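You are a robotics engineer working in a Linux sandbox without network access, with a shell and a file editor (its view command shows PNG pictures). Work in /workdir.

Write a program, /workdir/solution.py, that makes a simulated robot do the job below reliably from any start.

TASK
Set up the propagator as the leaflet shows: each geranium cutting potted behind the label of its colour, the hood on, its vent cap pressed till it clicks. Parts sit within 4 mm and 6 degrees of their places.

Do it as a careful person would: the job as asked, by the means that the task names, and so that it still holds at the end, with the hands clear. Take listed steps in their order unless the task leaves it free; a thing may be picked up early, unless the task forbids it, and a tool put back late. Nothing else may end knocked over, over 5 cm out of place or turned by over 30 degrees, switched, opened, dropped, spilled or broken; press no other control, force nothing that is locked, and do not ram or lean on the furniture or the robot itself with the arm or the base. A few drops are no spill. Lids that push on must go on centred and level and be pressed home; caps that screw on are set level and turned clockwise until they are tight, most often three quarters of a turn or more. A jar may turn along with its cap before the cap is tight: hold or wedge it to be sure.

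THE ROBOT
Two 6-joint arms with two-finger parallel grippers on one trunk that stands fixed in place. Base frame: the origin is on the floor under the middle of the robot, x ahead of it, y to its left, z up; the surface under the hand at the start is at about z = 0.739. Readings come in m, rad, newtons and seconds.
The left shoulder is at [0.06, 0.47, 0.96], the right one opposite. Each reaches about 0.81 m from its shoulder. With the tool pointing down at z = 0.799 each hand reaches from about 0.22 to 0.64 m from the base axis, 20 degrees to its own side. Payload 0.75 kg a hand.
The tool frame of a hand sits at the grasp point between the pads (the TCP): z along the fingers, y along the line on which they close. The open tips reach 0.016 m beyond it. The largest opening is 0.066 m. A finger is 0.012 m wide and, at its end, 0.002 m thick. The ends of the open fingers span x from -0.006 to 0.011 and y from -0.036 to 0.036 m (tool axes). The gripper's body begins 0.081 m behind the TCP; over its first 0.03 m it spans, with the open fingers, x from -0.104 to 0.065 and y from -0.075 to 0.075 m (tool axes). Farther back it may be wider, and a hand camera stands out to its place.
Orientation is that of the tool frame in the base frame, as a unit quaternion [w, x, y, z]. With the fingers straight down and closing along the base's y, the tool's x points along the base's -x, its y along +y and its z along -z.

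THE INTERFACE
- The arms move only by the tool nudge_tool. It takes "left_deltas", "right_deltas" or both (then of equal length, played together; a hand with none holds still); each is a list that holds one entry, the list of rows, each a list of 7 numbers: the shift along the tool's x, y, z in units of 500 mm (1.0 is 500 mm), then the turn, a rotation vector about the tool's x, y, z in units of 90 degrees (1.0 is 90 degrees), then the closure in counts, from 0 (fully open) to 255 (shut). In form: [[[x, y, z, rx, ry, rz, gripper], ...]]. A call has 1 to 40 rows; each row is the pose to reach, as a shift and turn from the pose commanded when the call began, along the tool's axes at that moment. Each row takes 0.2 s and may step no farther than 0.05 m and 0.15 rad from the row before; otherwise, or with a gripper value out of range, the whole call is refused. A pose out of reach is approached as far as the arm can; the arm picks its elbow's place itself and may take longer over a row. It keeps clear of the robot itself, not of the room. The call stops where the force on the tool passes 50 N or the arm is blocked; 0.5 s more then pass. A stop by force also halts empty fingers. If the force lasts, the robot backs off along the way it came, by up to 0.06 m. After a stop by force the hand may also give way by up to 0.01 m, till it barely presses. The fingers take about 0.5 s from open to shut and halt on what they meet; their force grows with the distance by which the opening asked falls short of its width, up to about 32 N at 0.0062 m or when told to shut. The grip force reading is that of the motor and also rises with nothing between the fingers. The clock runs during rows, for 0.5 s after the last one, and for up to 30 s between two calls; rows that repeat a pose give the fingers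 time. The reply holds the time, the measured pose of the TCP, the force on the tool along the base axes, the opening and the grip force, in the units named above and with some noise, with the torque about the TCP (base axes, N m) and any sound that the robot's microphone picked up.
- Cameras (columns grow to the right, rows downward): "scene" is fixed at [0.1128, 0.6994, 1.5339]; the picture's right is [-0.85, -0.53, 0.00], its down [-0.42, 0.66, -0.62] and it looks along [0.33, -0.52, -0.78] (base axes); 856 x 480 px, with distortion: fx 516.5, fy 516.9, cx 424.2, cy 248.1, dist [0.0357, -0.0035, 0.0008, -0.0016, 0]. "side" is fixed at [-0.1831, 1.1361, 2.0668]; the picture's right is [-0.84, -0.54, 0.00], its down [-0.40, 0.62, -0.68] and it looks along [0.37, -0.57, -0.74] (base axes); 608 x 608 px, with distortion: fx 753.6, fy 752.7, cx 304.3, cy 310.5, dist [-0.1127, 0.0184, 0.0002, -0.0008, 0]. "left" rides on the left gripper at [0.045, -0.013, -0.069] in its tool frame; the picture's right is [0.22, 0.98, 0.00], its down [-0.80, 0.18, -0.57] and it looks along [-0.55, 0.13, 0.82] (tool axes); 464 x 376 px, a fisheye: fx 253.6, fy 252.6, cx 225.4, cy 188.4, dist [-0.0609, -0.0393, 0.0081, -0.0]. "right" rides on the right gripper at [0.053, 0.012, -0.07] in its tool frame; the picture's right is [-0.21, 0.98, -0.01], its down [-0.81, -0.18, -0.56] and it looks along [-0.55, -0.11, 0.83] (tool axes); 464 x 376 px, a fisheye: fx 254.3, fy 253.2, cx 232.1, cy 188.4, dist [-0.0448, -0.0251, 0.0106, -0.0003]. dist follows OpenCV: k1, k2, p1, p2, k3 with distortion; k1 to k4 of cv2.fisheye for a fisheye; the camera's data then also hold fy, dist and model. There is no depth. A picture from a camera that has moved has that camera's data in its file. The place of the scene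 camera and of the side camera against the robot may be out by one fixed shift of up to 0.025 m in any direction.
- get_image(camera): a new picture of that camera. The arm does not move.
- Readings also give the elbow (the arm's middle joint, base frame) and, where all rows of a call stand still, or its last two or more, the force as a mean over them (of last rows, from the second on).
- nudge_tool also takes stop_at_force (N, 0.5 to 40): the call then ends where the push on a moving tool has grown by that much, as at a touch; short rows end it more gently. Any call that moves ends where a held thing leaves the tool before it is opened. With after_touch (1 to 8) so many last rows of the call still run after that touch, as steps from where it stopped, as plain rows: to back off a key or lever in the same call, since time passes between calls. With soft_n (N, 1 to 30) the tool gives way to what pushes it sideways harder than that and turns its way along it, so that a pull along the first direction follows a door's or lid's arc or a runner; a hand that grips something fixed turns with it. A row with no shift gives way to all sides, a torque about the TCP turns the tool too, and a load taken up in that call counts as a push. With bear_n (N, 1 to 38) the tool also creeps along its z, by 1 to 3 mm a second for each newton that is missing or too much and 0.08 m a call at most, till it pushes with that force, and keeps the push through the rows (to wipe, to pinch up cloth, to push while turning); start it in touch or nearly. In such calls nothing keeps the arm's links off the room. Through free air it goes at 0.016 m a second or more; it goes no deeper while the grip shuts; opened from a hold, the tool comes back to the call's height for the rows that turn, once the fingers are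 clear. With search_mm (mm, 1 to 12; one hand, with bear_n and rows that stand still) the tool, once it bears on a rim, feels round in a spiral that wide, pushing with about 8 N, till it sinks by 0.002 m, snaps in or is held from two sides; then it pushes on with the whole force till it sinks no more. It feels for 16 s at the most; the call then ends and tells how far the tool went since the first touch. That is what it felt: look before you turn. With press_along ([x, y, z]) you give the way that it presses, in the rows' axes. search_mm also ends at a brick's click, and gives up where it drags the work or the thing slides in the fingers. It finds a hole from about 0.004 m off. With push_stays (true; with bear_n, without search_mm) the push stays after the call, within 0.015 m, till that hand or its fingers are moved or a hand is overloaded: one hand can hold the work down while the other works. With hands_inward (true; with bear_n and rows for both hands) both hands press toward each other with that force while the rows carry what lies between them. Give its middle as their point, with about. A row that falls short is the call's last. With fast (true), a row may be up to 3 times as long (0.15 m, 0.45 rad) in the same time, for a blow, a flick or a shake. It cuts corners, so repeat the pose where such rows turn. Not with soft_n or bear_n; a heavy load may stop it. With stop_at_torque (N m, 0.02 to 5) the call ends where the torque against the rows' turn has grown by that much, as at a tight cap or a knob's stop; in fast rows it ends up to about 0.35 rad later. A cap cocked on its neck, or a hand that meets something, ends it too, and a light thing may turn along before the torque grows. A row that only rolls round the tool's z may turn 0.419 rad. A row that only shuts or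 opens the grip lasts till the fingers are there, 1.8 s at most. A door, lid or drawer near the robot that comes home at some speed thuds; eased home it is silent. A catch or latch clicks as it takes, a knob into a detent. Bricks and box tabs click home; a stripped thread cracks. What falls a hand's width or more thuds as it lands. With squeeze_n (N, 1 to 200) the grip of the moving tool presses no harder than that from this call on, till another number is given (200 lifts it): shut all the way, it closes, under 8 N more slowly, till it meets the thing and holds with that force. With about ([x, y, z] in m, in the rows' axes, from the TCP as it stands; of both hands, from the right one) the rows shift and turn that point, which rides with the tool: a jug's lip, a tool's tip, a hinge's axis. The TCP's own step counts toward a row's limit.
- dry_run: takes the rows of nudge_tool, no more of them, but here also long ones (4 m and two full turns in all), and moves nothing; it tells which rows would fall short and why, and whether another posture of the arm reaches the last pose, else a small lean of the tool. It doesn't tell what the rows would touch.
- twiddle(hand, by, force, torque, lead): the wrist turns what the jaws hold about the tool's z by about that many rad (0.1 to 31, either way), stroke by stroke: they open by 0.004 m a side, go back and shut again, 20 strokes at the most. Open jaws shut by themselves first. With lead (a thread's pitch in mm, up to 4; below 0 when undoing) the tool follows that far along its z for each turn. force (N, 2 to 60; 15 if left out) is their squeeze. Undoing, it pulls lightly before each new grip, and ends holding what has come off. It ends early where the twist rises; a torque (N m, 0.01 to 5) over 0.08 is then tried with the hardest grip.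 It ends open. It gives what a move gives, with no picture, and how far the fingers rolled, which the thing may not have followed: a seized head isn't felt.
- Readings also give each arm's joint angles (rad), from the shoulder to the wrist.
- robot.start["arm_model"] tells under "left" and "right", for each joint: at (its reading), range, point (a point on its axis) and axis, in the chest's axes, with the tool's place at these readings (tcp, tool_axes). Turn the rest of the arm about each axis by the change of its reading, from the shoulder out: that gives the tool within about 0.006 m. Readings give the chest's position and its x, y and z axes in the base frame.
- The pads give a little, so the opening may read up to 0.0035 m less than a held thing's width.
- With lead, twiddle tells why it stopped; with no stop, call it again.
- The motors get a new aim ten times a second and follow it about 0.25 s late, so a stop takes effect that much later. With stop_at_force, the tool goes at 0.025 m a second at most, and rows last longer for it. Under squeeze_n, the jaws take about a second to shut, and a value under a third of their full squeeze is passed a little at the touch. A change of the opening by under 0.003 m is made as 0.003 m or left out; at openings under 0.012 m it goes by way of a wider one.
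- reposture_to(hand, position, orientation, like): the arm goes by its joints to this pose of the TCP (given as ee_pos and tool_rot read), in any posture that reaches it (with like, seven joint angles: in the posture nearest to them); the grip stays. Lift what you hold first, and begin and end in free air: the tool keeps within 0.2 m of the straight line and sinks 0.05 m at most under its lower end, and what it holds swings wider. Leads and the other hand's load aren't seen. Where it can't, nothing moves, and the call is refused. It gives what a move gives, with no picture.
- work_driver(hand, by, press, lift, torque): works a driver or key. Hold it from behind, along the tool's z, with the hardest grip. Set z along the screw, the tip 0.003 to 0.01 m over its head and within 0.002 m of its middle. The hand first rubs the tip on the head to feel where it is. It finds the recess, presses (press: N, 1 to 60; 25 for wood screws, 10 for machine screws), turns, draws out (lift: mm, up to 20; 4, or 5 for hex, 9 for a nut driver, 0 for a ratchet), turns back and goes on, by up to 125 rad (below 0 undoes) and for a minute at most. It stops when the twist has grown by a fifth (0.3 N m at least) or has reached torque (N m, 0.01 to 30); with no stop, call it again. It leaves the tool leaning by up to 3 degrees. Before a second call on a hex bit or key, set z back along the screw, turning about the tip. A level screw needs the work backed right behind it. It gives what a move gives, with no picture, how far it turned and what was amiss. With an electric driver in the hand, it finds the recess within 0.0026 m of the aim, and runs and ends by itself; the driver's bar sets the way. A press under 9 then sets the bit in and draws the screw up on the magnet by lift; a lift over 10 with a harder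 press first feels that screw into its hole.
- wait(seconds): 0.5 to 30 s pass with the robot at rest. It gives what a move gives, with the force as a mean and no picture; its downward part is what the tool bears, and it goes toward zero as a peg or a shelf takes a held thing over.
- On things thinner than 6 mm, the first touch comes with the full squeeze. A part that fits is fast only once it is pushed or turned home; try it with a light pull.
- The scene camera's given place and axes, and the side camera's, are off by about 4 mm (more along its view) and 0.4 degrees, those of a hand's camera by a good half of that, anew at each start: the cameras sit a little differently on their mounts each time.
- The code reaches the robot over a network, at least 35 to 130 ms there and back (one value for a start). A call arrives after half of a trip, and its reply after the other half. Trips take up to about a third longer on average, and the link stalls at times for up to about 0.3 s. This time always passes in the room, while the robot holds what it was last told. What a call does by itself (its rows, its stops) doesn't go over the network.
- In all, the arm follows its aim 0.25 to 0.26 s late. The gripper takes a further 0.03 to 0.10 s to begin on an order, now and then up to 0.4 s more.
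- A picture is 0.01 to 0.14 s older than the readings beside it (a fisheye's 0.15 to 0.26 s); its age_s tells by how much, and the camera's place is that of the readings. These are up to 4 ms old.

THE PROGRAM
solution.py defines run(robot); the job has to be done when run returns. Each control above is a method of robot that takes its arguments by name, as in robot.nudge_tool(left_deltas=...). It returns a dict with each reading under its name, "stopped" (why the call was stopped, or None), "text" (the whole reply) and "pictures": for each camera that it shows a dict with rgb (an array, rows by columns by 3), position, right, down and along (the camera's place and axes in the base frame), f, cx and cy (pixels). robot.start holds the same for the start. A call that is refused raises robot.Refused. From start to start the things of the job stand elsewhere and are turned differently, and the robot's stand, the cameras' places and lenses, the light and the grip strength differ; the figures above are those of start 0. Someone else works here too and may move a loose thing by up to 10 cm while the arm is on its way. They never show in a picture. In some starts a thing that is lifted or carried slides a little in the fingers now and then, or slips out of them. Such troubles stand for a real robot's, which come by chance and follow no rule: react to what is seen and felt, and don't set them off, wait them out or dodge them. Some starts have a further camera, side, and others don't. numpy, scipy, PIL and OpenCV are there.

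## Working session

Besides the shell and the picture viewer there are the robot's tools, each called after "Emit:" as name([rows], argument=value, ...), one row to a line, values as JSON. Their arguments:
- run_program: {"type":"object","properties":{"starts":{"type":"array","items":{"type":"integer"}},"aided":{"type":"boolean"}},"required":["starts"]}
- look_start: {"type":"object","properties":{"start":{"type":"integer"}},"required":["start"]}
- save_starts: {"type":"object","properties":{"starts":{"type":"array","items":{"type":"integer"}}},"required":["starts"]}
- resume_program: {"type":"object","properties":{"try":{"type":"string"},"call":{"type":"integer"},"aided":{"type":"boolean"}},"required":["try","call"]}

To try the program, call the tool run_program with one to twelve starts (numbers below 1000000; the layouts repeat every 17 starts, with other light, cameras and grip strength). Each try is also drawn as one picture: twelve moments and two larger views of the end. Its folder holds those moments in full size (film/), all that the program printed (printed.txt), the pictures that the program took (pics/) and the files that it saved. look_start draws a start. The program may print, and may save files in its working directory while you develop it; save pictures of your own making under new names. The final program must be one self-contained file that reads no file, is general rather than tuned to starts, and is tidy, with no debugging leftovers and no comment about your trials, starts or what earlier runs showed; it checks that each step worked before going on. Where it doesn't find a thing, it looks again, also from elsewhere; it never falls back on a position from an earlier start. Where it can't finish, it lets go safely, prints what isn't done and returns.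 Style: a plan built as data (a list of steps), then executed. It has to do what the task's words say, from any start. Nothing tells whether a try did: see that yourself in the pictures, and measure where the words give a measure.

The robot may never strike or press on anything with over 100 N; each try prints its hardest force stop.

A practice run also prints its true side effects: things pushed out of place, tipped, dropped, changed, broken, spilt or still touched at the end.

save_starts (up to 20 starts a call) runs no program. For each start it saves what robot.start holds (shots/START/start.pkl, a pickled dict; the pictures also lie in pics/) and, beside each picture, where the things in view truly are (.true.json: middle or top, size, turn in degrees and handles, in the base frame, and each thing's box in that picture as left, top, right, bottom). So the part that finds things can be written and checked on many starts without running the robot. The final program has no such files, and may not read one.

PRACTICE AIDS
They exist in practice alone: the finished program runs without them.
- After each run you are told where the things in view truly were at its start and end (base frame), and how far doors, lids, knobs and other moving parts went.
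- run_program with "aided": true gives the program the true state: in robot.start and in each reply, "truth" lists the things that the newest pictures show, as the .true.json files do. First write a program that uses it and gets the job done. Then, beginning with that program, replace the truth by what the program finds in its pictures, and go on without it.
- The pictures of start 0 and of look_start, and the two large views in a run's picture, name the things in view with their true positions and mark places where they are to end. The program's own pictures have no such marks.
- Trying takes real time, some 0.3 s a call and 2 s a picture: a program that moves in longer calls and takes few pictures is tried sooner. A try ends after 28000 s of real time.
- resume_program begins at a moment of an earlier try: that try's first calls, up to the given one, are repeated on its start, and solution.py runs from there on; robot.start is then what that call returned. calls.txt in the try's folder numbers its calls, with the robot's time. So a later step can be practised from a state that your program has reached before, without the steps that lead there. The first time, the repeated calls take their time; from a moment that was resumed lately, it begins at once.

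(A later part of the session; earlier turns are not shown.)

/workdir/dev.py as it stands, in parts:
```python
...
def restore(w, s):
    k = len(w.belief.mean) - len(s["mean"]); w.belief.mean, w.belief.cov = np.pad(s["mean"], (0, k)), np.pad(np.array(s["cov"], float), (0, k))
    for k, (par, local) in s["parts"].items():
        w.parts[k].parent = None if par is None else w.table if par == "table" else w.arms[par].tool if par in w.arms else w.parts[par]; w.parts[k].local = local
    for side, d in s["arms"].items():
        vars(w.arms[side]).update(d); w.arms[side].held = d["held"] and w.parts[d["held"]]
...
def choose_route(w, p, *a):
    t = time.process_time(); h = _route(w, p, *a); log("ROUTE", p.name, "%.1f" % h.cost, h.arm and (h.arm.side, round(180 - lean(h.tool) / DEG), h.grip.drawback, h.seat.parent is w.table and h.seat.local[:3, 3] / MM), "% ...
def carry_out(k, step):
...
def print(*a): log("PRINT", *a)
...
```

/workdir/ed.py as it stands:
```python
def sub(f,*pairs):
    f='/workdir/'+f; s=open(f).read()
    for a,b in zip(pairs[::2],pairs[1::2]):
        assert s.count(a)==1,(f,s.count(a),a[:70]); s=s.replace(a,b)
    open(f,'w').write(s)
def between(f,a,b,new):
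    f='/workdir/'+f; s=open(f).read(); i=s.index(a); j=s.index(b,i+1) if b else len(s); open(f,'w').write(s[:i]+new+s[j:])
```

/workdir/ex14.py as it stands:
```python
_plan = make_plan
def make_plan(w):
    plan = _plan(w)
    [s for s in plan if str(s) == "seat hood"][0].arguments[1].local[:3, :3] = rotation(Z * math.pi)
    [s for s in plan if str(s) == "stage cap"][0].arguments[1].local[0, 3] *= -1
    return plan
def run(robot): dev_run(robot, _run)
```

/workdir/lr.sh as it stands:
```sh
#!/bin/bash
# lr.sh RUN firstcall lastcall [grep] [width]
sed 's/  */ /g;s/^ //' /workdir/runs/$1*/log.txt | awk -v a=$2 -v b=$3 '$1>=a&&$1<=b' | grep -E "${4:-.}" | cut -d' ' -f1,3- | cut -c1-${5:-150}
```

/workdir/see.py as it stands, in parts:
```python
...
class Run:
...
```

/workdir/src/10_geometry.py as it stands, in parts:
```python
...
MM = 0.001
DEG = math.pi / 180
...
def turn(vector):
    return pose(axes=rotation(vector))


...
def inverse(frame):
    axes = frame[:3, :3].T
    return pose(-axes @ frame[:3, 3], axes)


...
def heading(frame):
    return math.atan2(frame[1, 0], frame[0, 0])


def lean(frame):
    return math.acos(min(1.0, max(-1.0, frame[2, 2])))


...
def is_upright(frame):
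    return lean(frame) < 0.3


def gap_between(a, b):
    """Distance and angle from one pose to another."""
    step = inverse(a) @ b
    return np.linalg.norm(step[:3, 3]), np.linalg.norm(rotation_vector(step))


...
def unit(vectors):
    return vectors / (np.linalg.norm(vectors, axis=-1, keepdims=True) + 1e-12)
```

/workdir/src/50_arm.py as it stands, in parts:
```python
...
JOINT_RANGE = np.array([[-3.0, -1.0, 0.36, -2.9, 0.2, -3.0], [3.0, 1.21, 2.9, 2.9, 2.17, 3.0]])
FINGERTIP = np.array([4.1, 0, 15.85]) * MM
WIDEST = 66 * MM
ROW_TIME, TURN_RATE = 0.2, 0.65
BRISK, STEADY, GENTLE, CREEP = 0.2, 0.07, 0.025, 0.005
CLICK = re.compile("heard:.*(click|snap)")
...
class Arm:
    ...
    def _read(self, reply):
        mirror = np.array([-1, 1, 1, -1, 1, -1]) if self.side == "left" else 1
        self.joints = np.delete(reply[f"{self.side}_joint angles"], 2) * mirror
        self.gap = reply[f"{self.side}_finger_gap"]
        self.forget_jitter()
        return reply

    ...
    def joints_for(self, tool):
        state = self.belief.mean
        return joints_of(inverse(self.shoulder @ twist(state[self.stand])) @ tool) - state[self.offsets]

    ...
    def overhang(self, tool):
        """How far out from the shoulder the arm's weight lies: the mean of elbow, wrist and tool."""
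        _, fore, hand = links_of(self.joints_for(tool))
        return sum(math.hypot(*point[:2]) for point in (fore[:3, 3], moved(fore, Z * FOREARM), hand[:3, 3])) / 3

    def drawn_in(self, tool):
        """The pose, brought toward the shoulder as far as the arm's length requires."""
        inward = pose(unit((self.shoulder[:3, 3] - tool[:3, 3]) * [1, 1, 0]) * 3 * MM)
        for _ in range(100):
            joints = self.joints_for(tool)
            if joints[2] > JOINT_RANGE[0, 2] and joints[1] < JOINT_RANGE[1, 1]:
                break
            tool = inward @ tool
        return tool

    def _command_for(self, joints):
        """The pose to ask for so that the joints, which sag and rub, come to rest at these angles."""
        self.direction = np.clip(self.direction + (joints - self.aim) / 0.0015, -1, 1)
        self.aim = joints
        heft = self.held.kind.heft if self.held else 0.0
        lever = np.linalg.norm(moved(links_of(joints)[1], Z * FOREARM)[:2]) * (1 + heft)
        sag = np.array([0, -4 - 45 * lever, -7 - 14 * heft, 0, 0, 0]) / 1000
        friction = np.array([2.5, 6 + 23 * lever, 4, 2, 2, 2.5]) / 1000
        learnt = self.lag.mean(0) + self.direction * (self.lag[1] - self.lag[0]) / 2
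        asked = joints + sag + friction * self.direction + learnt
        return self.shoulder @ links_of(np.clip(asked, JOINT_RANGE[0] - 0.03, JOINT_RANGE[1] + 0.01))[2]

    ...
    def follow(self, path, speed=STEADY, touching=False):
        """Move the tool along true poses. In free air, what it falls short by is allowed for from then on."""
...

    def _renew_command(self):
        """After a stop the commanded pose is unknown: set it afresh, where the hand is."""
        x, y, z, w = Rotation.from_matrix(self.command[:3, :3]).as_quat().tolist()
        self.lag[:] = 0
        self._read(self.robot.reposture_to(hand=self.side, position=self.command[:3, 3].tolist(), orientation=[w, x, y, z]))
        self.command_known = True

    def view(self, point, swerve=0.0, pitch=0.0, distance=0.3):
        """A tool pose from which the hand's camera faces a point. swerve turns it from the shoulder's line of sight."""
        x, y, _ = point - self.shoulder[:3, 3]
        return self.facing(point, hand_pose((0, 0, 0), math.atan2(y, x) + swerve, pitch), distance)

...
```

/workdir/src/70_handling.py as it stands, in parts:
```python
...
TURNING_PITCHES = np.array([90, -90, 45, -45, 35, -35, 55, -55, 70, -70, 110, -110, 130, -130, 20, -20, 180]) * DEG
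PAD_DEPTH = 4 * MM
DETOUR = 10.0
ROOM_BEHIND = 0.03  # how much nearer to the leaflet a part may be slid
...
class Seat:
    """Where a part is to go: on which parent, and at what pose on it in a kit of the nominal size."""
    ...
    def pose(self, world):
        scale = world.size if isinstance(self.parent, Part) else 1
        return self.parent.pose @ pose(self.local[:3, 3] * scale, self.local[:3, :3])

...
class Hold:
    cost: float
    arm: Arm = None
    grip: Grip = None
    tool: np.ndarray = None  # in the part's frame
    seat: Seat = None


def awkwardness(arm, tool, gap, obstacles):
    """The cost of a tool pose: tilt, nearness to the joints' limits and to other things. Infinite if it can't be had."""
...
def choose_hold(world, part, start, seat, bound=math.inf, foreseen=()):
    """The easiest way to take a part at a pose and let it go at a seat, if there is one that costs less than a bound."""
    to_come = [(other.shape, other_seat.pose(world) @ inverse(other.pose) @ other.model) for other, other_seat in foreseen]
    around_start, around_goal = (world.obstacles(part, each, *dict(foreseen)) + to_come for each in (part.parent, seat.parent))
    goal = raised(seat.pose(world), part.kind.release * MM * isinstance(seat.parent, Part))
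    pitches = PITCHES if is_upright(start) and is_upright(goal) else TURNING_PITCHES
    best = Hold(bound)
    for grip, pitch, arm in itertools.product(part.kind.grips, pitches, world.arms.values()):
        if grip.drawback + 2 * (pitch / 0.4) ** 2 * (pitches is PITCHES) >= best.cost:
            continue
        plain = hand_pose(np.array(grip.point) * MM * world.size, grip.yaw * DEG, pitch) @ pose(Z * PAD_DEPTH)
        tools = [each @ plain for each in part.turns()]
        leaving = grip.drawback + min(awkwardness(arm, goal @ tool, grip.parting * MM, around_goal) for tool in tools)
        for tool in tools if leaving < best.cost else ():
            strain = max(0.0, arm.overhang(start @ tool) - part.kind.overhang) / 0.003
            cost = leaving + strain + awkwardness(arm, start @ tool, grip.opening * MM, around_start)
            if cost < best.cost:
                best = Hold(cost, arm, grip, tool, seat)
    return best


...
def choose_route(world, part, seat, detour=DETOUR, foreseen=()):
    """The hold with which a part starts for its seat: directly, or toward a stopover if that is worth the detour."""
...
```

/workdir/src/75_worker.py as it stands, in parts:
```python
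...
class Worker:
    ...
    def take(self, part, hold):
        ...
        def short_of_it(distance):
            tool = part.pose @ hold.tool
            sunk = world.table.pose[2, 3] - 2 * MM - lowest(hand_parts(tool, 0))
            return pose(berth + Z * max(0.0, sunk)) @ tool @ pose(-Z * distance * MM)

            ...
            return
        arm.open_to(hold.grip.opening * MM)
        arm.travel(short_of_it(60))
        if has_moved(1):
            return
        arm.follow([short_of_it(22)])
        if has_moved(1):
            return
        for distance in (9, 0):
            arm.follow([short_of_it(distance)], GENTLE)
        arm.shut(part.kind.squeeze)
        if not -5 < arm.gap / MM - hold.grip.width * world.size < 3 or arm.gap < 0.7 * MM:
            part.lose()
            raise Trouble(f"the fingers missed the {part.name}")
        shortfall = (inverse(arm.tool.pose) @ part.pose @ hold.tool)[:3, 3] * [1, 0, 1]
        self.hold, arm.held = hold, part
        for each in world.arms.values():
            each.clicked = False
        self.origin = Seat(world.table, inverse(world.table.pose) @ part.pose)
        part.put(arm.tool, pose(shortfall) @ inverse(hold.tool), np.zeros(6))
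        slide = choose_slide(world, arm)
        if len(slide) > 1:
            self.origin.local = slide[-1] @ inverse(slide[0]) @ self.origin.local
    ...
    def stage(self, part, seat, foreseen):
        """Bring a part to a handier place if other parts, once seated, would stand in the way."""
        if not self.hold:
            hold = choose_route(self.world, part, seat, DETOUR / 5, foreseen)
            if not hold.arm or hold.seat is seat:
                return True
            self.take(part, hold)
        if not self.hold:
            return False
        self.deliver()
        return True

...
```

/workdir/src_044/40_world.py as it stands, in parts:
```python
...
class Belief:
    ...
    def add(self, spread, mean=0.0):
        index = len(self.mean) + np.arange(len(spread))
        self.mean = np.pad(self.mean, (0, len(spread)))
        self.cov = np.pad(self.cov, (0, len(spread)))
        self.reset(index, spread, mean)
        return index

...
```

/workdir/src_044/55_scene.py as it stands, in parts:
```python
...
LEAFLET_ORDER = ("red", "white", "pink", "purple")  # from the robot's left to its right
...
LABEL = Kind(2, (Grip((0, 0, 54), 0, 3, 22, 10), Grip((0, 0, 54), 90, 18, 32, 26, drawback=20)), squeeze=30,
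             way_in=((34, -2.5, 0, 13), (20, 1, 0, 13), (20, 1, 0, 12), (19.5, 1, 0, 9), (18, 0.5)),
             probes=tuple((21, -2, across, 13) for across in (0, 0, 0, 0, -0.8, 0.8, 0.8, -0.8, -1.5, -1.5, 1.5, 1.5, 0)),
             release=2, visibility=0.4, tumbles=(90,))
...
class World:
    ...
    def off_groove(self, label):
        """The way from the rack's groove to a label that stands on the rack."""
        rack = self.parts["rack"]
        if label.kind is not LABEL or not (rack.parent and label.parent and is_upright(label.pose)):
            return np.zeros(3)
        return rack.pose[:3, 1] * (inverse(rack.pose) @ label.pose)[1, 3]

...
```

View /workdir/v/a.png

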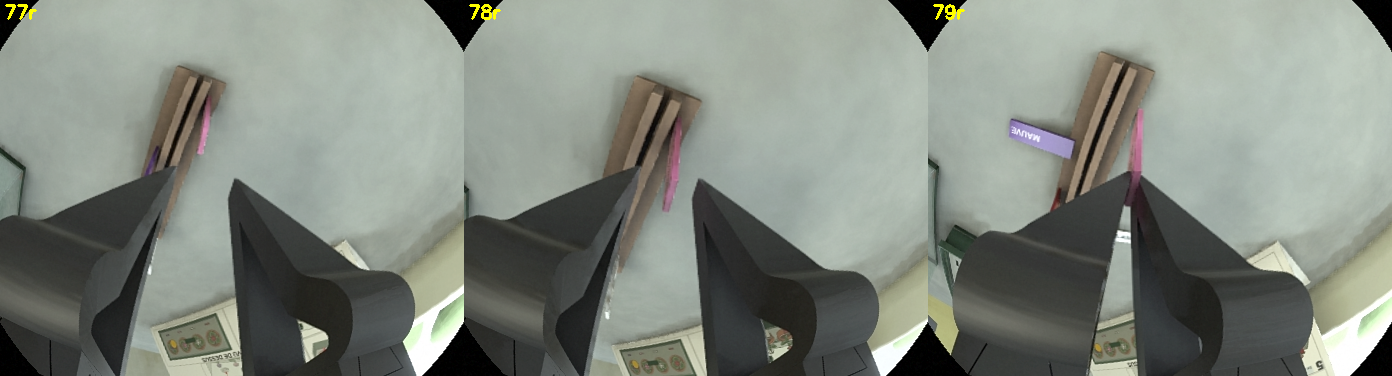

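```bash
cd /workdir && python - <<'E'
from ed import *
between('src/50_arm.py','    def drawn_in(self, tool):','    def _command_for','''    def within_reach(self, tool):
        """The pose, brought toward the shoulder as far as the arm's length requires, or away from it to clear the trunk."""
        offset = (self.shoulder[:3, 3] - tool[:3, 3]) * [1, 1, 0]
        tool = pose(unit(offset) * min(0.0, np.linalg.norm(offset) - NEAREST)) @ tool
        for _ in range(100):
            joints = self.joints_for(tool)
            if joints[2] > JOINT_RANGE[0, 2] and joints[1] < JOINT_RANGE[1, 1]:
                break
            tool = pose(unit(offset) * 3 * MM) @ tool
        return tool

''')
s=open('src/50_arm.py').read().replace('drawn_in','within_reach'); open('src/50_arm.py','w').write(s)
sub('src/50_arm.py','''WIDEST = 66 * MM
''','''WIDEST = 66 * MM
NEAREST = 0.14  # that the tool may come to the shoulder's upright axis
''')
between('src/50_arm.py','    def _renew_command','    def view','''    def _renew_command(self):
        """After a stop the commanded pose is unknown: set it afresh where the hand is, or else on the next way."""
        x, y, z, w = Rotation.from_matrix(self.command[:3, :3]).as_quat().tolist()
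        with contextlib.suppress(self.robot.Refused):
            self._read(self.robot.reposture_to(hand=self.side, position=self.command[:3, 3].tolist(), orientation=[w, x, y, z]))
            self.lag[:] = 0
            self.command_known = True

''')
sub('src/70_handling.py','''    seat: Seat = None

''','''    seat: Seat = None
    tipping: np.ndarray = None  # how the closing fingers tip the part about its foot

''','''PAD_DEPTH = 4 * MM
''','''TIPPINGS = (0, 4, -4)  # degrees by which a standing label may be tipped, to spare the arm its full stretch
PAD_DEPTH = 4 * MM
''','''    best = Hold(bound)
''','''    tippings = TIPPINGS if part.kind is LABEL and is_upright(start) else (0,)
    best = Hold(bound)
''','''        for tool in tools if leaving < best.cost else ():
            strain = max(0.0, arm.overhang(start @ tool) - part.kind.overhang) / 0.003
            cost = leaving + strain + awkwardness(arm, start @ tool, grip.opening * MM, around_start)
            if cost < best.cost:
                best = Hold(cost, arm, grip, tool, seat)
''','''        for tool, angle in itertools.product(tools, tippings) if leaving < best.cost else ():
            tipping = turn(X * angle * DEG)
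            strain = max(0.0, arm.overhang(start @ tool) - part.kind.overhang) / 0.003 + 0.75 * abs(angle)
            cost = leaving + strain + awkwardness(arm, start @ tipping @ tool, grip.opening * MM, around_start)
            if cost < best.cost:
                best = Hold(cost, arm, grip, tool, seat, tipping)
''')
sub('src/75_worker.py','''            tool = part.pose @ hold.tool
''','''            tool = part.pose @ hold.tipping @ hold.tool
''','''        for distance in (9, 0):
            arm.follow([short_of_it(distance)], GENTLE)
''','''        for _ in range(3):
            for distance in (9, 0):
                arm.follow([short_of_it(distance)], GENTLE)
            if gap_between(arm.tool.pose, short_of_it(0))[0] < 3 * MM:
                break
''','''(inverse(arm.tool.pose) @ part.pose @ hold.tool)[:3, 3]''','''(inverse(arm.tool.pose) @ part.pose @ hold.tipping @ hold.tool)[:3, 3]''',
'''        if not self.hold:
            hold = choose_route(self.world, part, seat, DETOUR / 5, foreseen)
''','''        if not self.hold:
            if abs(heading(inverse(seat.pose(self.world)) @ part.pose)) > 90 * DEG:  # turning it round can wait
                seat = Seat(seat.parent, seat.local @ turn(Z * math.pi))
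            hold = choose_route(self.world, part, seat, DETOUR / 5, foreseen)
''')
sub('dev.py','h.grip.drawback, h.seat','h.grip.drawback + round(lean(h.tipping) / DEG) / 10, h.seat')
E
grep -n drawn_in *.py | grep -v solution | cut -c1-80
cat > t43.py <<'E'
from see import *
done=set()
for a in sys.argv[1:]:
  for d in sorted(glob.glob(f'runs/{a}*')):
    lay=int(d.split('start')[1])%17
    if lay in done: continue
    r=Run(os.path.basename(d)); w=r.w; C=r.d['checks']
    if 'stage cap' not in C: continue
    done.add(lay); o=[]
    for c in LEAFLET_ORDER:
        nm=f'seat {c} label'; restore(w,C[nm]); p,seat=[s for s in make_plan(w) if str(s)==nm][0].arguments; h=choose_hold(w,p,p.pose,seat)
        o.append('%s %.2f%s'%(c[:2],h.arm.joints_for(p.pose@h.tool)[2],'->%.2f g%.0f'%(h.arm.joints_for(p.pose@h.tipping@h.tool)[2],np.linalg.norm(w.off_groove(p))/MM) if lean(h.tipping)>.01 else ''))
    print(lay,*o,sep=' | ',flush=True)
E
python t43.py 044 032 029 024 019
```

```text
6 | re 1.38 | wh 1.67 | pi 1.47 | pu 1.30
2 | re 1.50 | wh 1.65 | pi 1.33 | pu 1.41
3 | re 1.23 | wh 1.35 | pi 1.43 | pu 1.16
4 | re 1.61 | wh 1.49 | pi 1.47 | pu 1.41
5 | re 0.59->0.82 g11 | wh 0.87 | pi 0.80 | pu 0.19->0.61 g14
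7 | re 1.00 | wh 0.82 | pi 0.66->0.87 g14 | pu 0.94
8 | re 1.22 | wh 1.32 | pi 1.40 | pu 1.24
10 | re 1.26 | wh 1.34 | pi 1.23 | pu 1.19
1 | re 1.42 | wh 1.50 | pi 1.34 | pu 1.53
11 | re 1.50 | wh 1.36 | pi 1.54 | pu 1.44
13 | re 1.27 | wh 1.37 | pi 1.25 | pu 1.36
14 | re 1.13 | wh 0.94 | pi 1.24 | pu 0.93
15 | re 1.46 | wh 1.35 | pi 1.24 | pu 1.40
9 | re 1.31 | wh 1.30 | pi 1.38 | pu 1.35
16 | re 1.18 | wh 0.88 | pi 1.19 | pu 1.24
```

```bash
cd /workdir && sed -i 's/^    plan = _plan(w)$/    plan = _plan(w)\n    if np.linalg.norm(np.subtract(true_of(w.parts["base"])["centre"][:2], (0.501, 0.128))) > 0.004: return plan/' ex14.py && cat src/*.py dev.py ex14.py > solution.py
```

```text
(no output)
```

Emit:
run_program(starts=[135,139,143,158,160,175,136,148], aided=true)

```text
start 135: the program ran to its end; ended at 1018 s after 528 calls; force stops 0; side effects: none; picture: runs/046_start135/film.png
truly, at the start (base frame, m): propagator base middle [0.465, 0.279, 0.758], turned -87.0 degrees; pot grid middle [0.329, 0.276, 0.739], turned -91.0 degrees; clay pot middle [0.259, 0.513, 0.761], turned -116.0 degrees; red geranium cutting middle [0.447, 0.05, 0.785], turned -64.0 degrees; red plant label middle [0.587, 0.574, 0.771], turned -73.0 degrees; clay pot middle [0.306, 0.613, 0.761], turned -84.0 degrees; white geranium cutting middle [0.492, -0.059, 0.785], turned 46.0 degrees; white plant label middle [0.607, 0.665, 0.771], turned 96.0 degrees; clay pot middle [0.425, 0.513, 0.761], turned -88.0 degrees; pink geranium cutting middle [0.367, 0.084, 0.785], turned -124.0 degrees; pink plant label middle [0.58, 0.627, 0.771], turned -84.0 degrees; clay pot middle [0.451, 0.592, 0.761], turned -101.0 degrees; purple geranium cutting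 middle [0.332, -0.05, 0.785], turned -113.0 degrees; purple plant label middle [0.588, 0.525, 0.771], turned -99.0 degrees; clear hood middle [0.607, 0.292, 0.792], turned -86.0 degrees; vent cap middle [0.597, 0.077, 0.744], turned -53.0 degrees
truly, at the end (base frame, m): propagator base middle [0.466, 0.279, 0.758], turned -88.0 degrees; pot grid middle [0.466, 0.279, 0.767], turned -87.0 degrees; clay pot middle [0.479, 0.246, 0.769], turned -83.0 degrees; red geranium cutting middle [0.471, 0.378, 0.797], turned -57.0 degrees; red plant label middle [0.425, 0.377, 0.774], turned -86.0 degrees; clay pot middle [0.473, 0.379, 0.769], turned -68.0 degrees; white geranium cutting middle [0.478, 0.313, 0.797], turned 161.0 degrees; white plant label middle [0.428, 0.31, 0.774], turned -88.0 degrees; clay pot middle [0.476, 0.312, 0.769], turned -55.0 degrees; pink geranium cutting middle [0.48, 0.246, 0.797], turned -89.0 degrees; pink plant label middle [0.432, 0.244, 0.774], turned -88.0 degrees; clay pot middle [0.482, 0.179, 0.769], turned 171.0 degrees; purple geranium cutting middle [0.484, 0.176, 0.797], turned -112.0 degrees; purple plant label middle [0.435, 0.177, 0.774], turned 93.0 degrees; clear hood middle [0.465, 0.279, 0.831], turned -87.0 degrees; vent cap middle [0.469, 0.19, 0.875], turned -5.0 degrees

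start 139: the program ran to its end; ended at 1068 s after 557 calls; force stops 0; side effects: none; picture: runs/046_start139/film.png
truly, at the start (base frame, m): propagator base middle [0.501, 0.128, 0.769], turned -86.0 degrees; pot grid middle [0.356, 0.111, 0.75], turned -91.0 degrees; clay pot middle [0.33, 0.309, 0.772], turned -77.0 degrees; red geranium cutting middle [0.485, -0.154, 0.795], turned -123.0 degrees; red plant label middle [0.605, 0.401, 0.782], turned -133.0 degrees; clay pot middle [0.325, 0.464, 0.772], turned -55.0 degrees; white geranium cutting middle [0.424, -0.177, 0.795], turned -61.0 degrees; white plant label middle [0.535, 0.327, 0.782], turned 51.0 degrees; clay pot middle [0.459, 0.365, 0.772], turned -165.0 degrees; pink geranium cutting middle [0.434, -0.094, 0.795], turned -73.0 degrees; pink plant label middle [0.556, 0.372, 0.782], turned -123.0 degrees; clay pot middle [0.43, 0.452, 0.772], turned -85.0 degrees; purple geranium cutting middle [0.344, -0.085, 0.795], turned -105.0 degrees; purple plant label middle [0.627, 0.437, 0.782], turned 62.0 degrees; clear hood middle [0.652, 0.111, 0.802], turned -86.0 degrees; vent cap middle [0.632, -0.142, 0.755], turned -84.0 degrees
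truly, at the end (base frame, m): propagator base middle [0.499, 0.13, 0.769], turned -87.0 degrees; pot grid middle [0.498, 0.13, 0.778], turned -87.0 degrees; clay pot middle [0.509, 0.163, 0.779], turned -134.0 degrees; red geranium cutting middle [0.505, 0.232, 0.807], turned -178.0 degrees; red plant label middle [0.456, 0.227, 0.784], turned 93.0 degrees; clay pot middle [0.505, 0.229, 0.779], turned -110.0 degrees; white geranium cutting middle [0.507, 0.163, 0.807], turned -58.0 degrees; white plant label middle [0.459, 0.16, 0.784], turned -87.0 degrees; clay pot middle [0.515, 0.031, 0.779], turned -131.0 degrees; pink geranium cutting middle [0.511, 0.098, 0.807], turned 21.0 degrees; pink plant label middle [0.462, 0.095, 0.784], turned 93.0 degrees; clay pot middle [0.512, 0.097, 0.779], turned -80.0 degrees; purple geranium cutting middle [0.517, 0.03, 0.807], turned -70.0 degrees; purple plant label middle [0.466, 0.029, 0.784], turned -87.0 degrees; clear hood middle [0.498, 0.129, 0.841], turned 93.0 degrees; vent cap middle [0.493, 0.216, 0.885], turned 8.0 degrees

start 143: the program ran to its end; ended at 941 s after 498 calls; force stops 0; side effects: none; picture: runs/046_start143/film.png
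truly, at the start (base frame, m): propagator base middle [0.525, 0.185, 0.766], turned -98.0 degrees; pot grid middle [0.37, 0.246, 0.748], turned -95.0 degrees; clay pot middle [0.394, 0.457, 0.769], turned -109.0 degrees; red geranium cutting middle [0.437, -0.033, 0.792], turned -91.0 degrees; red plant label middle [0.622, 0.457, 0.778], turned 99.0 degrees; clay pot middle [0.413, 0.548, 0.769], turned -86.0 degrees; white geranium cutting middle [0.317, -0.089, 0.792], turned -104.0 degrees; white plant label middle [0.652, 0.425, 0.778], turned 103.0 degrees; clay pot middle [0.475, 0.412, 0.769], turned -104.0 degrees; pink geranium cutting middle [0.335, 0.0, 0.792], turned 158.0 degrees; pink plant label middle [0.645, 0.566, 0.778], turned 103.0 degrees; clay pot middle [0.5, 0.526, 0.769], turned -83.0 degrees; purple geranium cutting middle [0.486, -0.102, 0.792], turned -68.0 degrees; purple plant label middle [0.623, 0.508, 0.778], turned 97.0 degrees; clear hood middle [0.676, 0.165, 0.799], turned -104.0 degrees; vent cap middle [0.519, -0.005, 0.752], turned -93.0 degrees
truly, at the end (base frame, m): propagator base middle [0.522, 0.184, 0.766], turned -99.0 degrees; pot grid middle [0.523, 0.184, 0.774], turned -99.0 degrees; clay pot middle [0.55, 0.278, 0.776], turned -163.0 degrees; red geranium cutting middle [0.547, 0.278, 0.804], turned -101.0 degrees; red plant label middle [0.504, 0.286, 0.781], turned 81.0 degrees; clay pot middle [0.518, 0.086, 0.776], turned -82.0 degrees; white geranium cutting middle [0.538, 0.215, 0.804], turned -128.0 degrees; white plant label middle [0.492, 0.222, 0.781], turned -99.0 degrees; clay pot middle [0.528, 0.15, 0.776], turned 21.0 degrees; pink geranium cutting middle [0.53, 0.148, 0.804], turned 160.0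 degrees; pink plant label middle [0.483, 0.157, 0.781], turned 80.0 degrees; clay pot middle [0.539, 0.214, 0.776], turned -139.0 degrees; purple geranium cutting middle [0.519, 0.087, 0.804], turned -3.0 degrees; purple plant label middle [0.473, 0.093, 0.781], turned 81.0 degrees; clear hood middle [0.521, 0.184, 0.837], turned -99.0 degrees; vent cap middle [0.508, 0.099, 0.88], turned -86.0 degrees

start 158: the program ran to its end; ended at 994 s after 541 calls; force stops 0; side effects: none; picture: runs/046_start158/film.png
truly, at the start (base frame, m): propagator base middle [0.487, 0.284, 0.768], turned -88.0 degrees; pot grid middle [0.322, 0.308, 0.75], turned -88.0 degrees; clay pot middle [0.279, 0.504, 0.771], turned -72.0 degrees; red geranium cutting middle [0.509, 0.084, 0.794], turned -85.0 degrees; red plant label middle [0.643, 0.616, 0.78], turned -86.0 degrees; clay pot middle [0.261, 0.619, 0.771], turned -59.0 degrees; white geranium cutting middle [0.295, 0.108, 0.794], turned -36.0 degrees; white plant label middle [0.637, 0.559, 0.78], turned -94.0 degrees; clay pot middle [0.438, 0.483, 0.771], turned -105.0 degrees; pink geranium cutting middle [0.333, -0.028, 0.794], turned -130.0 degrees; pink plant label middle [0.637, 0.521, 0.78], turned -81.0 degrees; clay pot middle [0.372, 0.581, 0.771], turned -121.0 degrees; purple geranium cutting middle [0.502, 0.006, 0.794], turned -120.0 degrees; purple plant label middle [0.643, 0.697, 0.78], turned -81.0 degrees; clear hood middle [0.641, 0.293, 0.801], turned -77.0 degrees; vent cap middle [0.58, 0.117, 0.755], turned 37.0 degrees
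truly, at the end (base frame, m): propagator base middle [0.496, 0.277, 0.768], turned -89.0 degrees; pot grid middle [0.496, 0.277, 0.776], turned -88.0 degrees; clay pot middle [0.511, 0.18, 0.778], turned -176.0 degrees; red geranium cutting middle [0.506, 0.371, 0.805], turned 22.0 degrees; red plant label middle [0.457, 0.373, 0.783], turned -88.0 degrees; clay pot middle [0.505, 0.374, 0.778], turned -55.0 degrees; white geranium cutting middle [0.506, 0.311, 0.805], turned -48.0 degrees; white plant label middle [0.46, 0.308, 0.783], turned 91.0 degrees; clay pot middle [0.507, 0.31, 0.778], turned -68.0 degrees; pink geranium cutting middle [0.508, 0.244, 0.805], turned -3.0 degrees; pink plant label middle [0.462, 0.244, 0.783], turned -88.0 degrees; clay pot middle [0.509, 0.245, 0.778], turned -180.0 degrees; purple geranium cutting middle [0.513, 0.182, 0.805], turned -53.0 degrees; purple plant label middle [0.464, 0.179, 0.783], turned 92.0 degrees; clear hood middle [0.495, 0.278, 0.839], turned -89.0 degrees; vent cap middle [0.497, 0.192, 0.881], turned -20.0 degrees

start 160: the program ran to its end; ended at 999 s after 525 calls; force stops 0; side effects: none; picture: runs/046_start160/film.png
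truly, at the start (base frame, m): propagator base middle [0.525, 0.184, 0.766], turned -98.0 degrees; pot grid middle [0.37, 0.246, 0.748], turned -95.0 degrees; clay pot middle [0.394, 0.457, 0.769], turned -109.0 degrees; red geranium cutting middle [0.437, -0.033, 0.792], turned -91.0 degrees; red plant label middle [0.623, 0.457, 0.778], turned 99.0 degrees; clay pot middle [0.413, 0.548, 0.769], turned -86.0 degrees; white geranium cutting middle [0.317, -0.089, 0.792], turned -104.0 degrees; white plant label middle [0.652, 0.425, 0.778], turned 103.0 degrees; clay pot middle [0.475, 0.412, 0.769], turned -104.0 degrees; pink geranium cutting middle [0.335, 0.0, 0.792], turned 158.0 degrees; pink plant label middle [0.645, 0.566, 0.778], turned 103.0 degrees; clay pot middle [0.5, 0.526, 0.769], turned -83.0 degrees; purple geranium cutting middle [0.486, -0.103, 0.792], turned -68.0 degrees; purple plant label middle [0.623, 0.508, 0.778], turned 97.0 degrees; clear hood middle [0.676, 0.164, 0.799], turned -104.0 degrees; vent cap middle [0.519, -0.005, 0.752], turned -93.0 degrees
truly, at the end (base frame, m): propagator base middle [0.517, 0.189, 0.766], turned -99.0 degrees; pot grid middle [0.518, 0.188, 0.774], turned -99.0 degrees; clay pot middle [0.514, 0.091, 0.776], turned 152.0 degrees; red geranium cutting middle [0.546, 0.281, 0.804], turned 35.0 degrees; red plant label middle [0.498, 0.29, 0.781], turned -99.0 degrees; clay pot middle [0.524, 0.154, 0.776], turned 18.0 degrees; white geranium cutting middle [0.536, 0.22, 0.804], turned -128.0 degrees; white plant label middle [0.488, 0.226, 0.781], turned -99.0 degrees; clay pot middle [0.534, 0.219, 0.776], turned -157.0 degrees; pink geranium cutting middle [0.524, 0.153, 0.804], turned 145.0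 degrees; pink plant label middle [0.479, 0.162, 0.781], turned 81.0 degrees; clay pot middle [0.544, 0.283, 0.776], turned -150.0 degrees; purple geranium cutting middle [0.515, 0.091, 0.804], turned -16.0 degrees; purple plant label middle [0.469, 0.097, 0.781], turned 81.0 degrees; clear hood middle [0.518, 0.189, 0.837], turned -99.0 degrees; vent cap middle [0.505, 0.104, 0.88], turned -87.0 degrees

start 175: the program ran to its end; ended at 991 s after 528 calls; force stops 0; side effects: none; picture: runs/046_start175/film.png
truly, at the start (base frame, m): propagator base middle [0.487, 0.284, 0.768], turned -88.0 degrees; pot grid middle [0.322, 0.308, 0.75], turned -88.0 degrees; clay pot middle [0.279, 0.504, 0.771], turned -72.0 degrees; red geranium cutting middle [0.509, 0.084, 0.794], turned -85.0 degrees; red plant label middle [0.643, 0.616, 0.78], turned -86.0 degrees; clay pot middle [0.261, 0.619, 0.771], turned -59.0 degrees; white geranium cutting middle [0.295, 0.108, 0.794], turned -36.0 degrees; white plant label middle [0.637, 0.559, 0.78], turned -94.0 degrees; clay pot middle [0.438, 0.483, 0.771], turned -105.0 degrees; pink geranium cutting middle [0.333, -0.028, 0.794], turned -130.0 degrees; pink plant label middle [0.637, 0.521, 0.78], turned -81.0 degrees; clay pot middle [0.372, 0.581, 0.771], turned -121.0 degrees; purple geranium cutting middle [0.502, 0.006, 0.794], turned -120.0 degrees; purple plant label middle [0.643, 0.697, 0.78], turned -81.0 degrees; clear hood middle [0.641, 0.293, 0.801], turned -77.0 degrees; vent cap middle [0.58, 0.117, 0.755], turned 37.0 degrees
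truly, at the end (base frame, m): propagator base middle [0.485, 0.286, 0.768], turned -88.0 degrees; pot grid middle [0.486, 0.285, 0.776], turned -88.0 degrees; clay pot middle [0.499, 0.253, 0.778], turned -144.0 degrees; red geranium cutting middle [0.489, 0.382, 0.805], turned -92.0 degrees; red plant label middle [0.446, 0.38, 0.783], turned 93.0 degrees; clay pot middle [0.496, 0.319, 0.778], turned -43.0 degrees; white geranium cutting middle [0.495, 0.318, 0.805], turned -29.0 degrees; white plant label middle [0.45, 0.316, 0.783], turned -88.0 degrees; clay pot middle [0.493, 0.383, 0.778], turned 3.0 degrees; pink geranium cutting middle [0.5, 0.255, 0.805], turned -137.0 degrees; pink plant label middle [0.453, 0.252, 0.783], turned 92.0 degrees; clay pot middle [0.501, 0.189, 0.778], turned -179.0 degrees; purple geranium cutting middle [0.502, 0.191, 0.805], turned -33.0 degrees; purple plant label middle [0.454, 0.187, 0.783], turned 92.0 degrees; clear hood middle [0.484, 0.286, 0.839], turned -88.0 degrees; vent cap middle [0.487, 0.201, 0.881], turned -19.0 degrees

start 136: the program ran to its end; ended at 1232 s after 639 calls; force stops 0; side effects: none; picture: runs/046_start136/film.png
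truly, at the start (base frame, m): propagator base middle [0.521, 0.179, 0.761], turned -89.0 degrees; pot grid middle [0.385, 0.17, 0.743], turned -91.0 degrees; clay pot middle [0.334, 0.381, 0.764], turned -134.0 degrees; red geranium cutting middle [0.476, -0.03, 0.787], turned -19.0 degrees; red plant label middle [0.62, 0.561, 0.774], turned 104.0 degrees; clay pot middle [0.301, 0.502, 0.764], turned 80.0 degrees; white geranium cutting middle [0.393, -0.042, 0.787], turned -107.0 degrees; white plant label middle [0.614, 0.422, 0.774], turned 94.0 degrees; clay pot middle [0.456, 0.371, 0.764], turned -86.0 degrees; pink geranium cutting middle [0.405, -0.129, 0.787], turned -169.0 degrees; pink plant label middle [0.594, 0.471, 0.774], turned 94.0 degrees; clay pot middle [0.46, 0.485, 0.764], turned 160.0 degrees; purple geranium cutting middle [0.467, -0.141, 0.787], turned -83.0 degrees; purple plant label middle [0.592, 0.518, 0.774], turned 99.0 degrees; clear hood middle [0.677, 0.097, 0.794], turned -92.0 degrees; vent cap middle [0.609, -0.155, 0.748], turned -110.0 degrees
truly, at the end (base frame, m): propagator base middle [0.51, 0.182, 0.761], turned -90.0 degrees; pot grid middle [0.511, 0.181, 0.77], turned -91.0 degrees; clay pot middle [0.52, 0.085, 0.771], turned 31.0 degrees; red geranium cutting middle [0.524, 0.28, 0.798], turned 105.0 degrees; red plant label middle [0.476, 0.279, 0.776], turned 89.0 degrees; clay pot middle [0.521, 0.149, 0.771], turned -166.0 degrees; white geranium cutting middle [0.523, 0.215, 0.798], turned -123.0 degrees; white plant label middle [0.476, 0.213, 0.776], turned -91.0 degrees; clay pot middle [0.522, 0.214, 0.771], turned -96.0 degrees; pink geranium cutting middle [0.522, 0.148, 0.798], turned -158.0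 degrees; pink plant label middle [0.475, 0.15, 0.776], turned 89.0 degrees; clay pot middle [0.522, 0.278, 0.771], turned -178.0 degrees; purple geranium cutting middle [0.521, 0.084, 0.798], turned -137.0 degrees; purple plant label middle [0.474, 0.085, 0.776], turned 89.0 degrees; clear hood middle [0.51, 0.181, 0.832], turned -91.0 degrees; vent cap middle [0.509, 0.096, 0.874], turned -64.0 degrees

start 148: the program ran to its end; ended at 917 s after 488 calls; force stops 0; side effects: none; picture: runs/046_start148/film.png
truly, at the start (base frame, m): propagator base middle [0.462, 0.284, 0.769], turned -93.0 degrees; pot grid middle [0.33, 0.272, 0.75], turned -90.0 degrees; clay pot middle [0.314, 0.503, 0.771], turned -50.0 degrees; red geranium cutting middle [0.431, 0.078, 0.795], turned -110.0 degrees; red plant label middle [0.513, 0.591, 0.781], turned 104.0 degrees; clay pot middle [0.325, 0.628, 0.771], turned -125.0 degrees; white geranium cutting middle [0.375, -0.056, 0.795], turned -69.0 degrees; white plant label middle [0.518, 0.556, 0.781], turned -84.0 degrees; clay pot middle [0.428, 0.51, 0.771], turned -71.0 degrees; pink geranium cutting middle [0.326, 0.095, 0.795], turned -103.0 degrees; pink plant label middle [0.556, 0.508, 0.781], turned 89.0 degrees; clay pot middle [0.419, 0.651, 0.771], turned -97.0 degrees; purple geranium cutting middle [0.509, -0.006, 0.795], turned -64.0 degrees; purple plant label middle [0.517, 0.662, 0.781], turned -80.0 degrees; clear hood middle [0.636, 0.318, 0.802], turned -91.0 degrees; vent cap middle [0.642, 0.119, 0.755], turned -88.0 degrees
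truly, at the end (base frame, m): propagator base middle [0.463, 0.285, 0.769], turned -93.0 degrees; pot grid middle [0.464, 0.284, 0.777], turned -93.0 degrees; clay pot middle [0.48, 0.382, 0.779], turned -21.0 degrees; red geranium cutting middle [0.479, 0.38, 0.806], turned 9.0 degrees; red plant label middle [0.434, 0.384, 0.784], turned 87.0 degrees; clay pot middle [0.469, 0.187, 0.779], turned 159.0 degrees; white geranium cutting middle [0.476, 0.315, 0.806], turned 54.0 degrees; white plant label middle [0.429, 0.319, 0.784], turned -93.0 degrees; clay pot middle [0.473, 0.252, 0.779], turned -44.0 degrees; pink geranium cutting middle [0.475, 0.251, 0.806], turned -121.0 degrees; pink plant label middle [0.426, 0.254, 0.784], turned -93.0 degrees; clay pot middle [0.476, 0.317, 0.779], turned -83.0 degrees; purple geranium cutting middle [0.47, 0.187, 0.806], turned 24.0 degrees; purple plant label middle [0.422, 0.188, 0.784], turned -93.0 degrees; clear hood middle [0.462, 0.286, 0.84], turned -93.0 degrees; vent cap middle [0.457, 0.2, 0.883], turned -77.0 degrees
```

```bash
cd /workdir && python sm.py 046 | cut -c1-600
```

```text
## 046_start135 313:ins-whla | 376:ins-pula | 423:relay-ca | 518:heard: snap | 528:The propagator is set up.
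## 046_start136 34:FIND pink cutting NONE e0 | 73:moved purple pot | 79:FIND pink cutting 0.48+0.84 e5 | 138:stopped in row 9 (left hand): the held thing left the tool; the comman | 138:seat white pot: the left arm was stopped: stopped in row 9 (left hand) | 150:FIND white pot 0.86+0.98 e4 | 185:heard: thud | stopped in row 8 (left hand): the held thing left the to | 185:seat red pot: the left arm was stopped: stopped in row 8 (left hand):  | 197:FIND red pot 0.83+0.92 e3 | 286:SLIDE pink cutting [8 3 -25] tilt 13 left 26 | 289:stopped in row 3 (left hand): the held thing left the tool; the co
## 046_start139 155:relay-recu | 202:relay-whcu | 425:relay-ca | 455:relay-ho | 547:heard: snap | 557:The propagator is set up.
## 046_start143 388:relay-ca | 486:heard: snap | 498:The propagator is set up.
## 046_start148 402:seat hood: the hood GONE | 412:FIND hood 0.48+0.70 e4 | 478:heard: snap | 488:The propagator is set up.
## 046_start158 123:moved white pot | 205:SLIDE white cutting [-3 -2 -14] tilt 7 left 15 | 208:SLIDE white cutting [-4 1 -15] tilt 7 left 16 | 394:ins-rela | 409:relay-ca | 448:stopped in row 7 (left hand): the held thing left the tool; the comman | 448:seat hood: the left arm was stopped: stopped in row 7 (left hand): the | 460:FIND hood 0.47+0.81 e2 | 472:SLIDE hood [0 0 -12] tilt 0 left 10 | 484:ins-ho | 531:heard: snap | 541:The propagator is set up.
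## 046_start160 146:moved red pot | 302:ins-rela | 417:relay-ca | 513:heard: snap | 525:The propagator is set up.
## 046_start175 285:ins-pula | 404:relay-ca | 449:seat hood: the base GONE | 462:FIND base 0.53+0.94 e1 | 518:heard: snap | 528:The propagator is set up.
```

```bash
cd /workdir; cp -r src src_046; python sm.py 046_start136 | cut -c560-1500; sh lr.sh 046_start136 132 139 "move|shut|TEXT|SLIDE|look" 170;  sh lr.sh 046_start136 179 186 "move|shut|TEXT|SLIDE|look" 170; sh lr.sh 046_start136 283 290 "move|shut|TEXT|SLIDE|look" 170; grep -c "left the tool;" runs/0[1-4]*/log.txt | grep -v ":0" | sed 's/runs.//;s/.log.txt//' | tr '\n' ' '
```

```text
nd): the held thing left the tool; the comman | 639:The propagator is set up.
132 look#45 l white pot n1 0.98 err[-2.1 -3.5 1.6] yaw0 tilt 0/0
133 move l [452.4 369.1 62.7] miss [-0.3 1. -1. 0.3 0.1 -0. ] F [ 0.8 -0.9 2.8]
134 look#46 l white pot n1 0.99 err[-2.3 -3.1 1.7] yaw0 tilt 0/0
135 move l [453.3 368.3 49.7] miss [-0.5 0.4 -0.5 -0. 0.3 0.2] F [ 2.1 -0.2 3.7]
136 move l [454. 367.5 40.8] miss [ 1.6 -0.1 0.8 -0.1 -0.6 -0. ] F [ 1.5 -0.4 3.4]
137 shut gap 52.1
138 TEXT nudge_tool stopped in row 9 (left hand): the held thing left the tool; the commanded pose is now the measured one
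138 move l [454.9 366.5 80.5] miss [-2.2 0.3 -6.3 -0.1 0.3 -0. ] F [ 1.5 -0.4 1.3]
179 look#60 l red pot n1 1.00 err[-2.3 -4. 1.9] yaw0 tilt 0/0
180 move l [457.1 481. 49.7] miss [ 0.1 0.9 0.8 0.3 -0.3 -0. ] F [2. 0.4 3.1]
181 move l [458.2 481. 40.8] miss [-0.9 0.2 -0.1 0.1 -0. 0.1] F [-4.6 -1. 2.1]
182 shut gap 52.1
183 move l [457.9 479.9 79.7] miss [-0.4 -0.3 -2.3 -0.1 -0. -0.1] F [ 0.6 0. -4.9]
184 look#61 l red pot n1 1.00 err[-2.5 -3.4 2.9] yaw0 tilt 0/0
185 TEXT nudge_tool heard: thud | stopped in row 8 (left hand): the held thing left the tool; the commanded pose is now the measured one
185 move l [457.5 479.6 189.4] miss [ -1.1 -0.9 -23.1 -0.2 -0.2 0.2] F [ 1.5 -1. 1. ]
284 move l [ 405.5 -137.9 182.4] miss [-1.4 -0.7 -1.3 -0.1 -0. -0.4] F [ 0.2 0.9 -5.8]
285 move l [533.8 142.9 128. ] miss [ 0.7 -1.4 0.1 -0.6 0.2 0.3] F [ 1. -2.7 3. ]
286 look#89 l base n6 0.90 err[ 0.3 -3.3 2.2] yaw1 tilt 0/0
286 SLIDE pink cutting [ 8 3 -25] tilt 13 left 26
287 move l [533.1 143.3 95.5] miss [ 1.2 0.7 -0.1 -0. 0. 0.1] F [ 1.2 -1.6 2.6]
288 move l [532.4 142.8 86. ] miss [ 1. 0.1 0.6 -0.1 -0.1 0.3] F [ 1.5 -1.5 3. ]
289 TEXT nudge_tool stopped in row 3 (left hand): the held thing left the tool; the commanded pose is now the measured one
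289 move l [532.5 142.8 76.5] miss [ 1.4 -0.9 2.7 -0.1 -0.2 -0.2] F [-1.2 -0.3 1.3]
010_start0:2 010_start11:4 046_start136:6 046_start158:2 
```

```bash
cd /workdir && sh lr.sh 046_start148 396 403 "look|COLOUR|ROUTE|PRINT" 120; sh lr.sh 046_start175 444 450 "look|COLOUR|ROUTE|PRINT" 160; python sm.py 046_start136 | tr '|' '\n' | grep -c . ; sh lr.sh 046_start136 34 34 "FIND.*cutting" 160; sh lr.sh 046_start136 289 300 "PRINT|FIND|SEAT|INSERT" 160
```

```text
397 look#104 l hood n1 0.03 err[-30.2 -93.5 -0.1] yaw0 tilt 0/0
397 look#104 l hood n1 0.52 err[ 1.1 -81.1 -0.1] yaw-0 tilt 0/0
397 ROUTE hood 4.3 ('left', 28, 0.0, False) 0s
399 look#105 l hood n1 0.45 err[ 2.3 -80.4 -0. ] yaw-0 tilt 0/0
402 look#106 l hood n1 0.14 err[ 2.3 -80.4 -0. ] yaw-0 tilt 0/0
402 look#106 l hood n1 0.20 err[ 2.3 -80.4 -0. ] yaw-0 tilt 0/0
402 COLOUR hood 0.00
402 PRINT seat hood: the hood is not where it was
445 look#112 l hood n1 0.43 err[-2.8 -0. 0.7] yaw0 tilt 2/1
449 look#113 l base n5 0.31 red pot:0.4 pink pot:0.2 purple pot:0.2 white pot:0.0 err[-3. -0.5 -0. ] yaw-0 tilt 0/0
449 look#113 l base n5 0.31 red pot:0.4 pink pot:0.2 purple pot:0.2 white pot:0.0 err[-3. -0.5 -0. ] yaw-0 tilt 0/0
449 COLOUR base -0.01
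449 PRINT seat hood: the base is not where it was
13
34 FIND red cutting 0.71+1.00 err[-0.2 -1.6 2.4] yaw0 tilt 0/0 of 0.71+1.00
34 FIND pink cutting NONE of 0.63+0.30 0.21+0.50 0.13+0.19
34 FIND purple cutting 0.58+0.84 err[-2.3 -3.7 2.4] yaw0 tilt 0/0 of 0.58+0.84
34 FIND white cutting 0.65+0.92 err[-0.8 -5.8 2.4] yaw0 tilt 0/0 of 0.65+0.92
289 PRINT seat pink cutting: the left arm was stopped: stopped in row 3 (left hand): the held thing left the tool; the commanded pose is now the measured one
```

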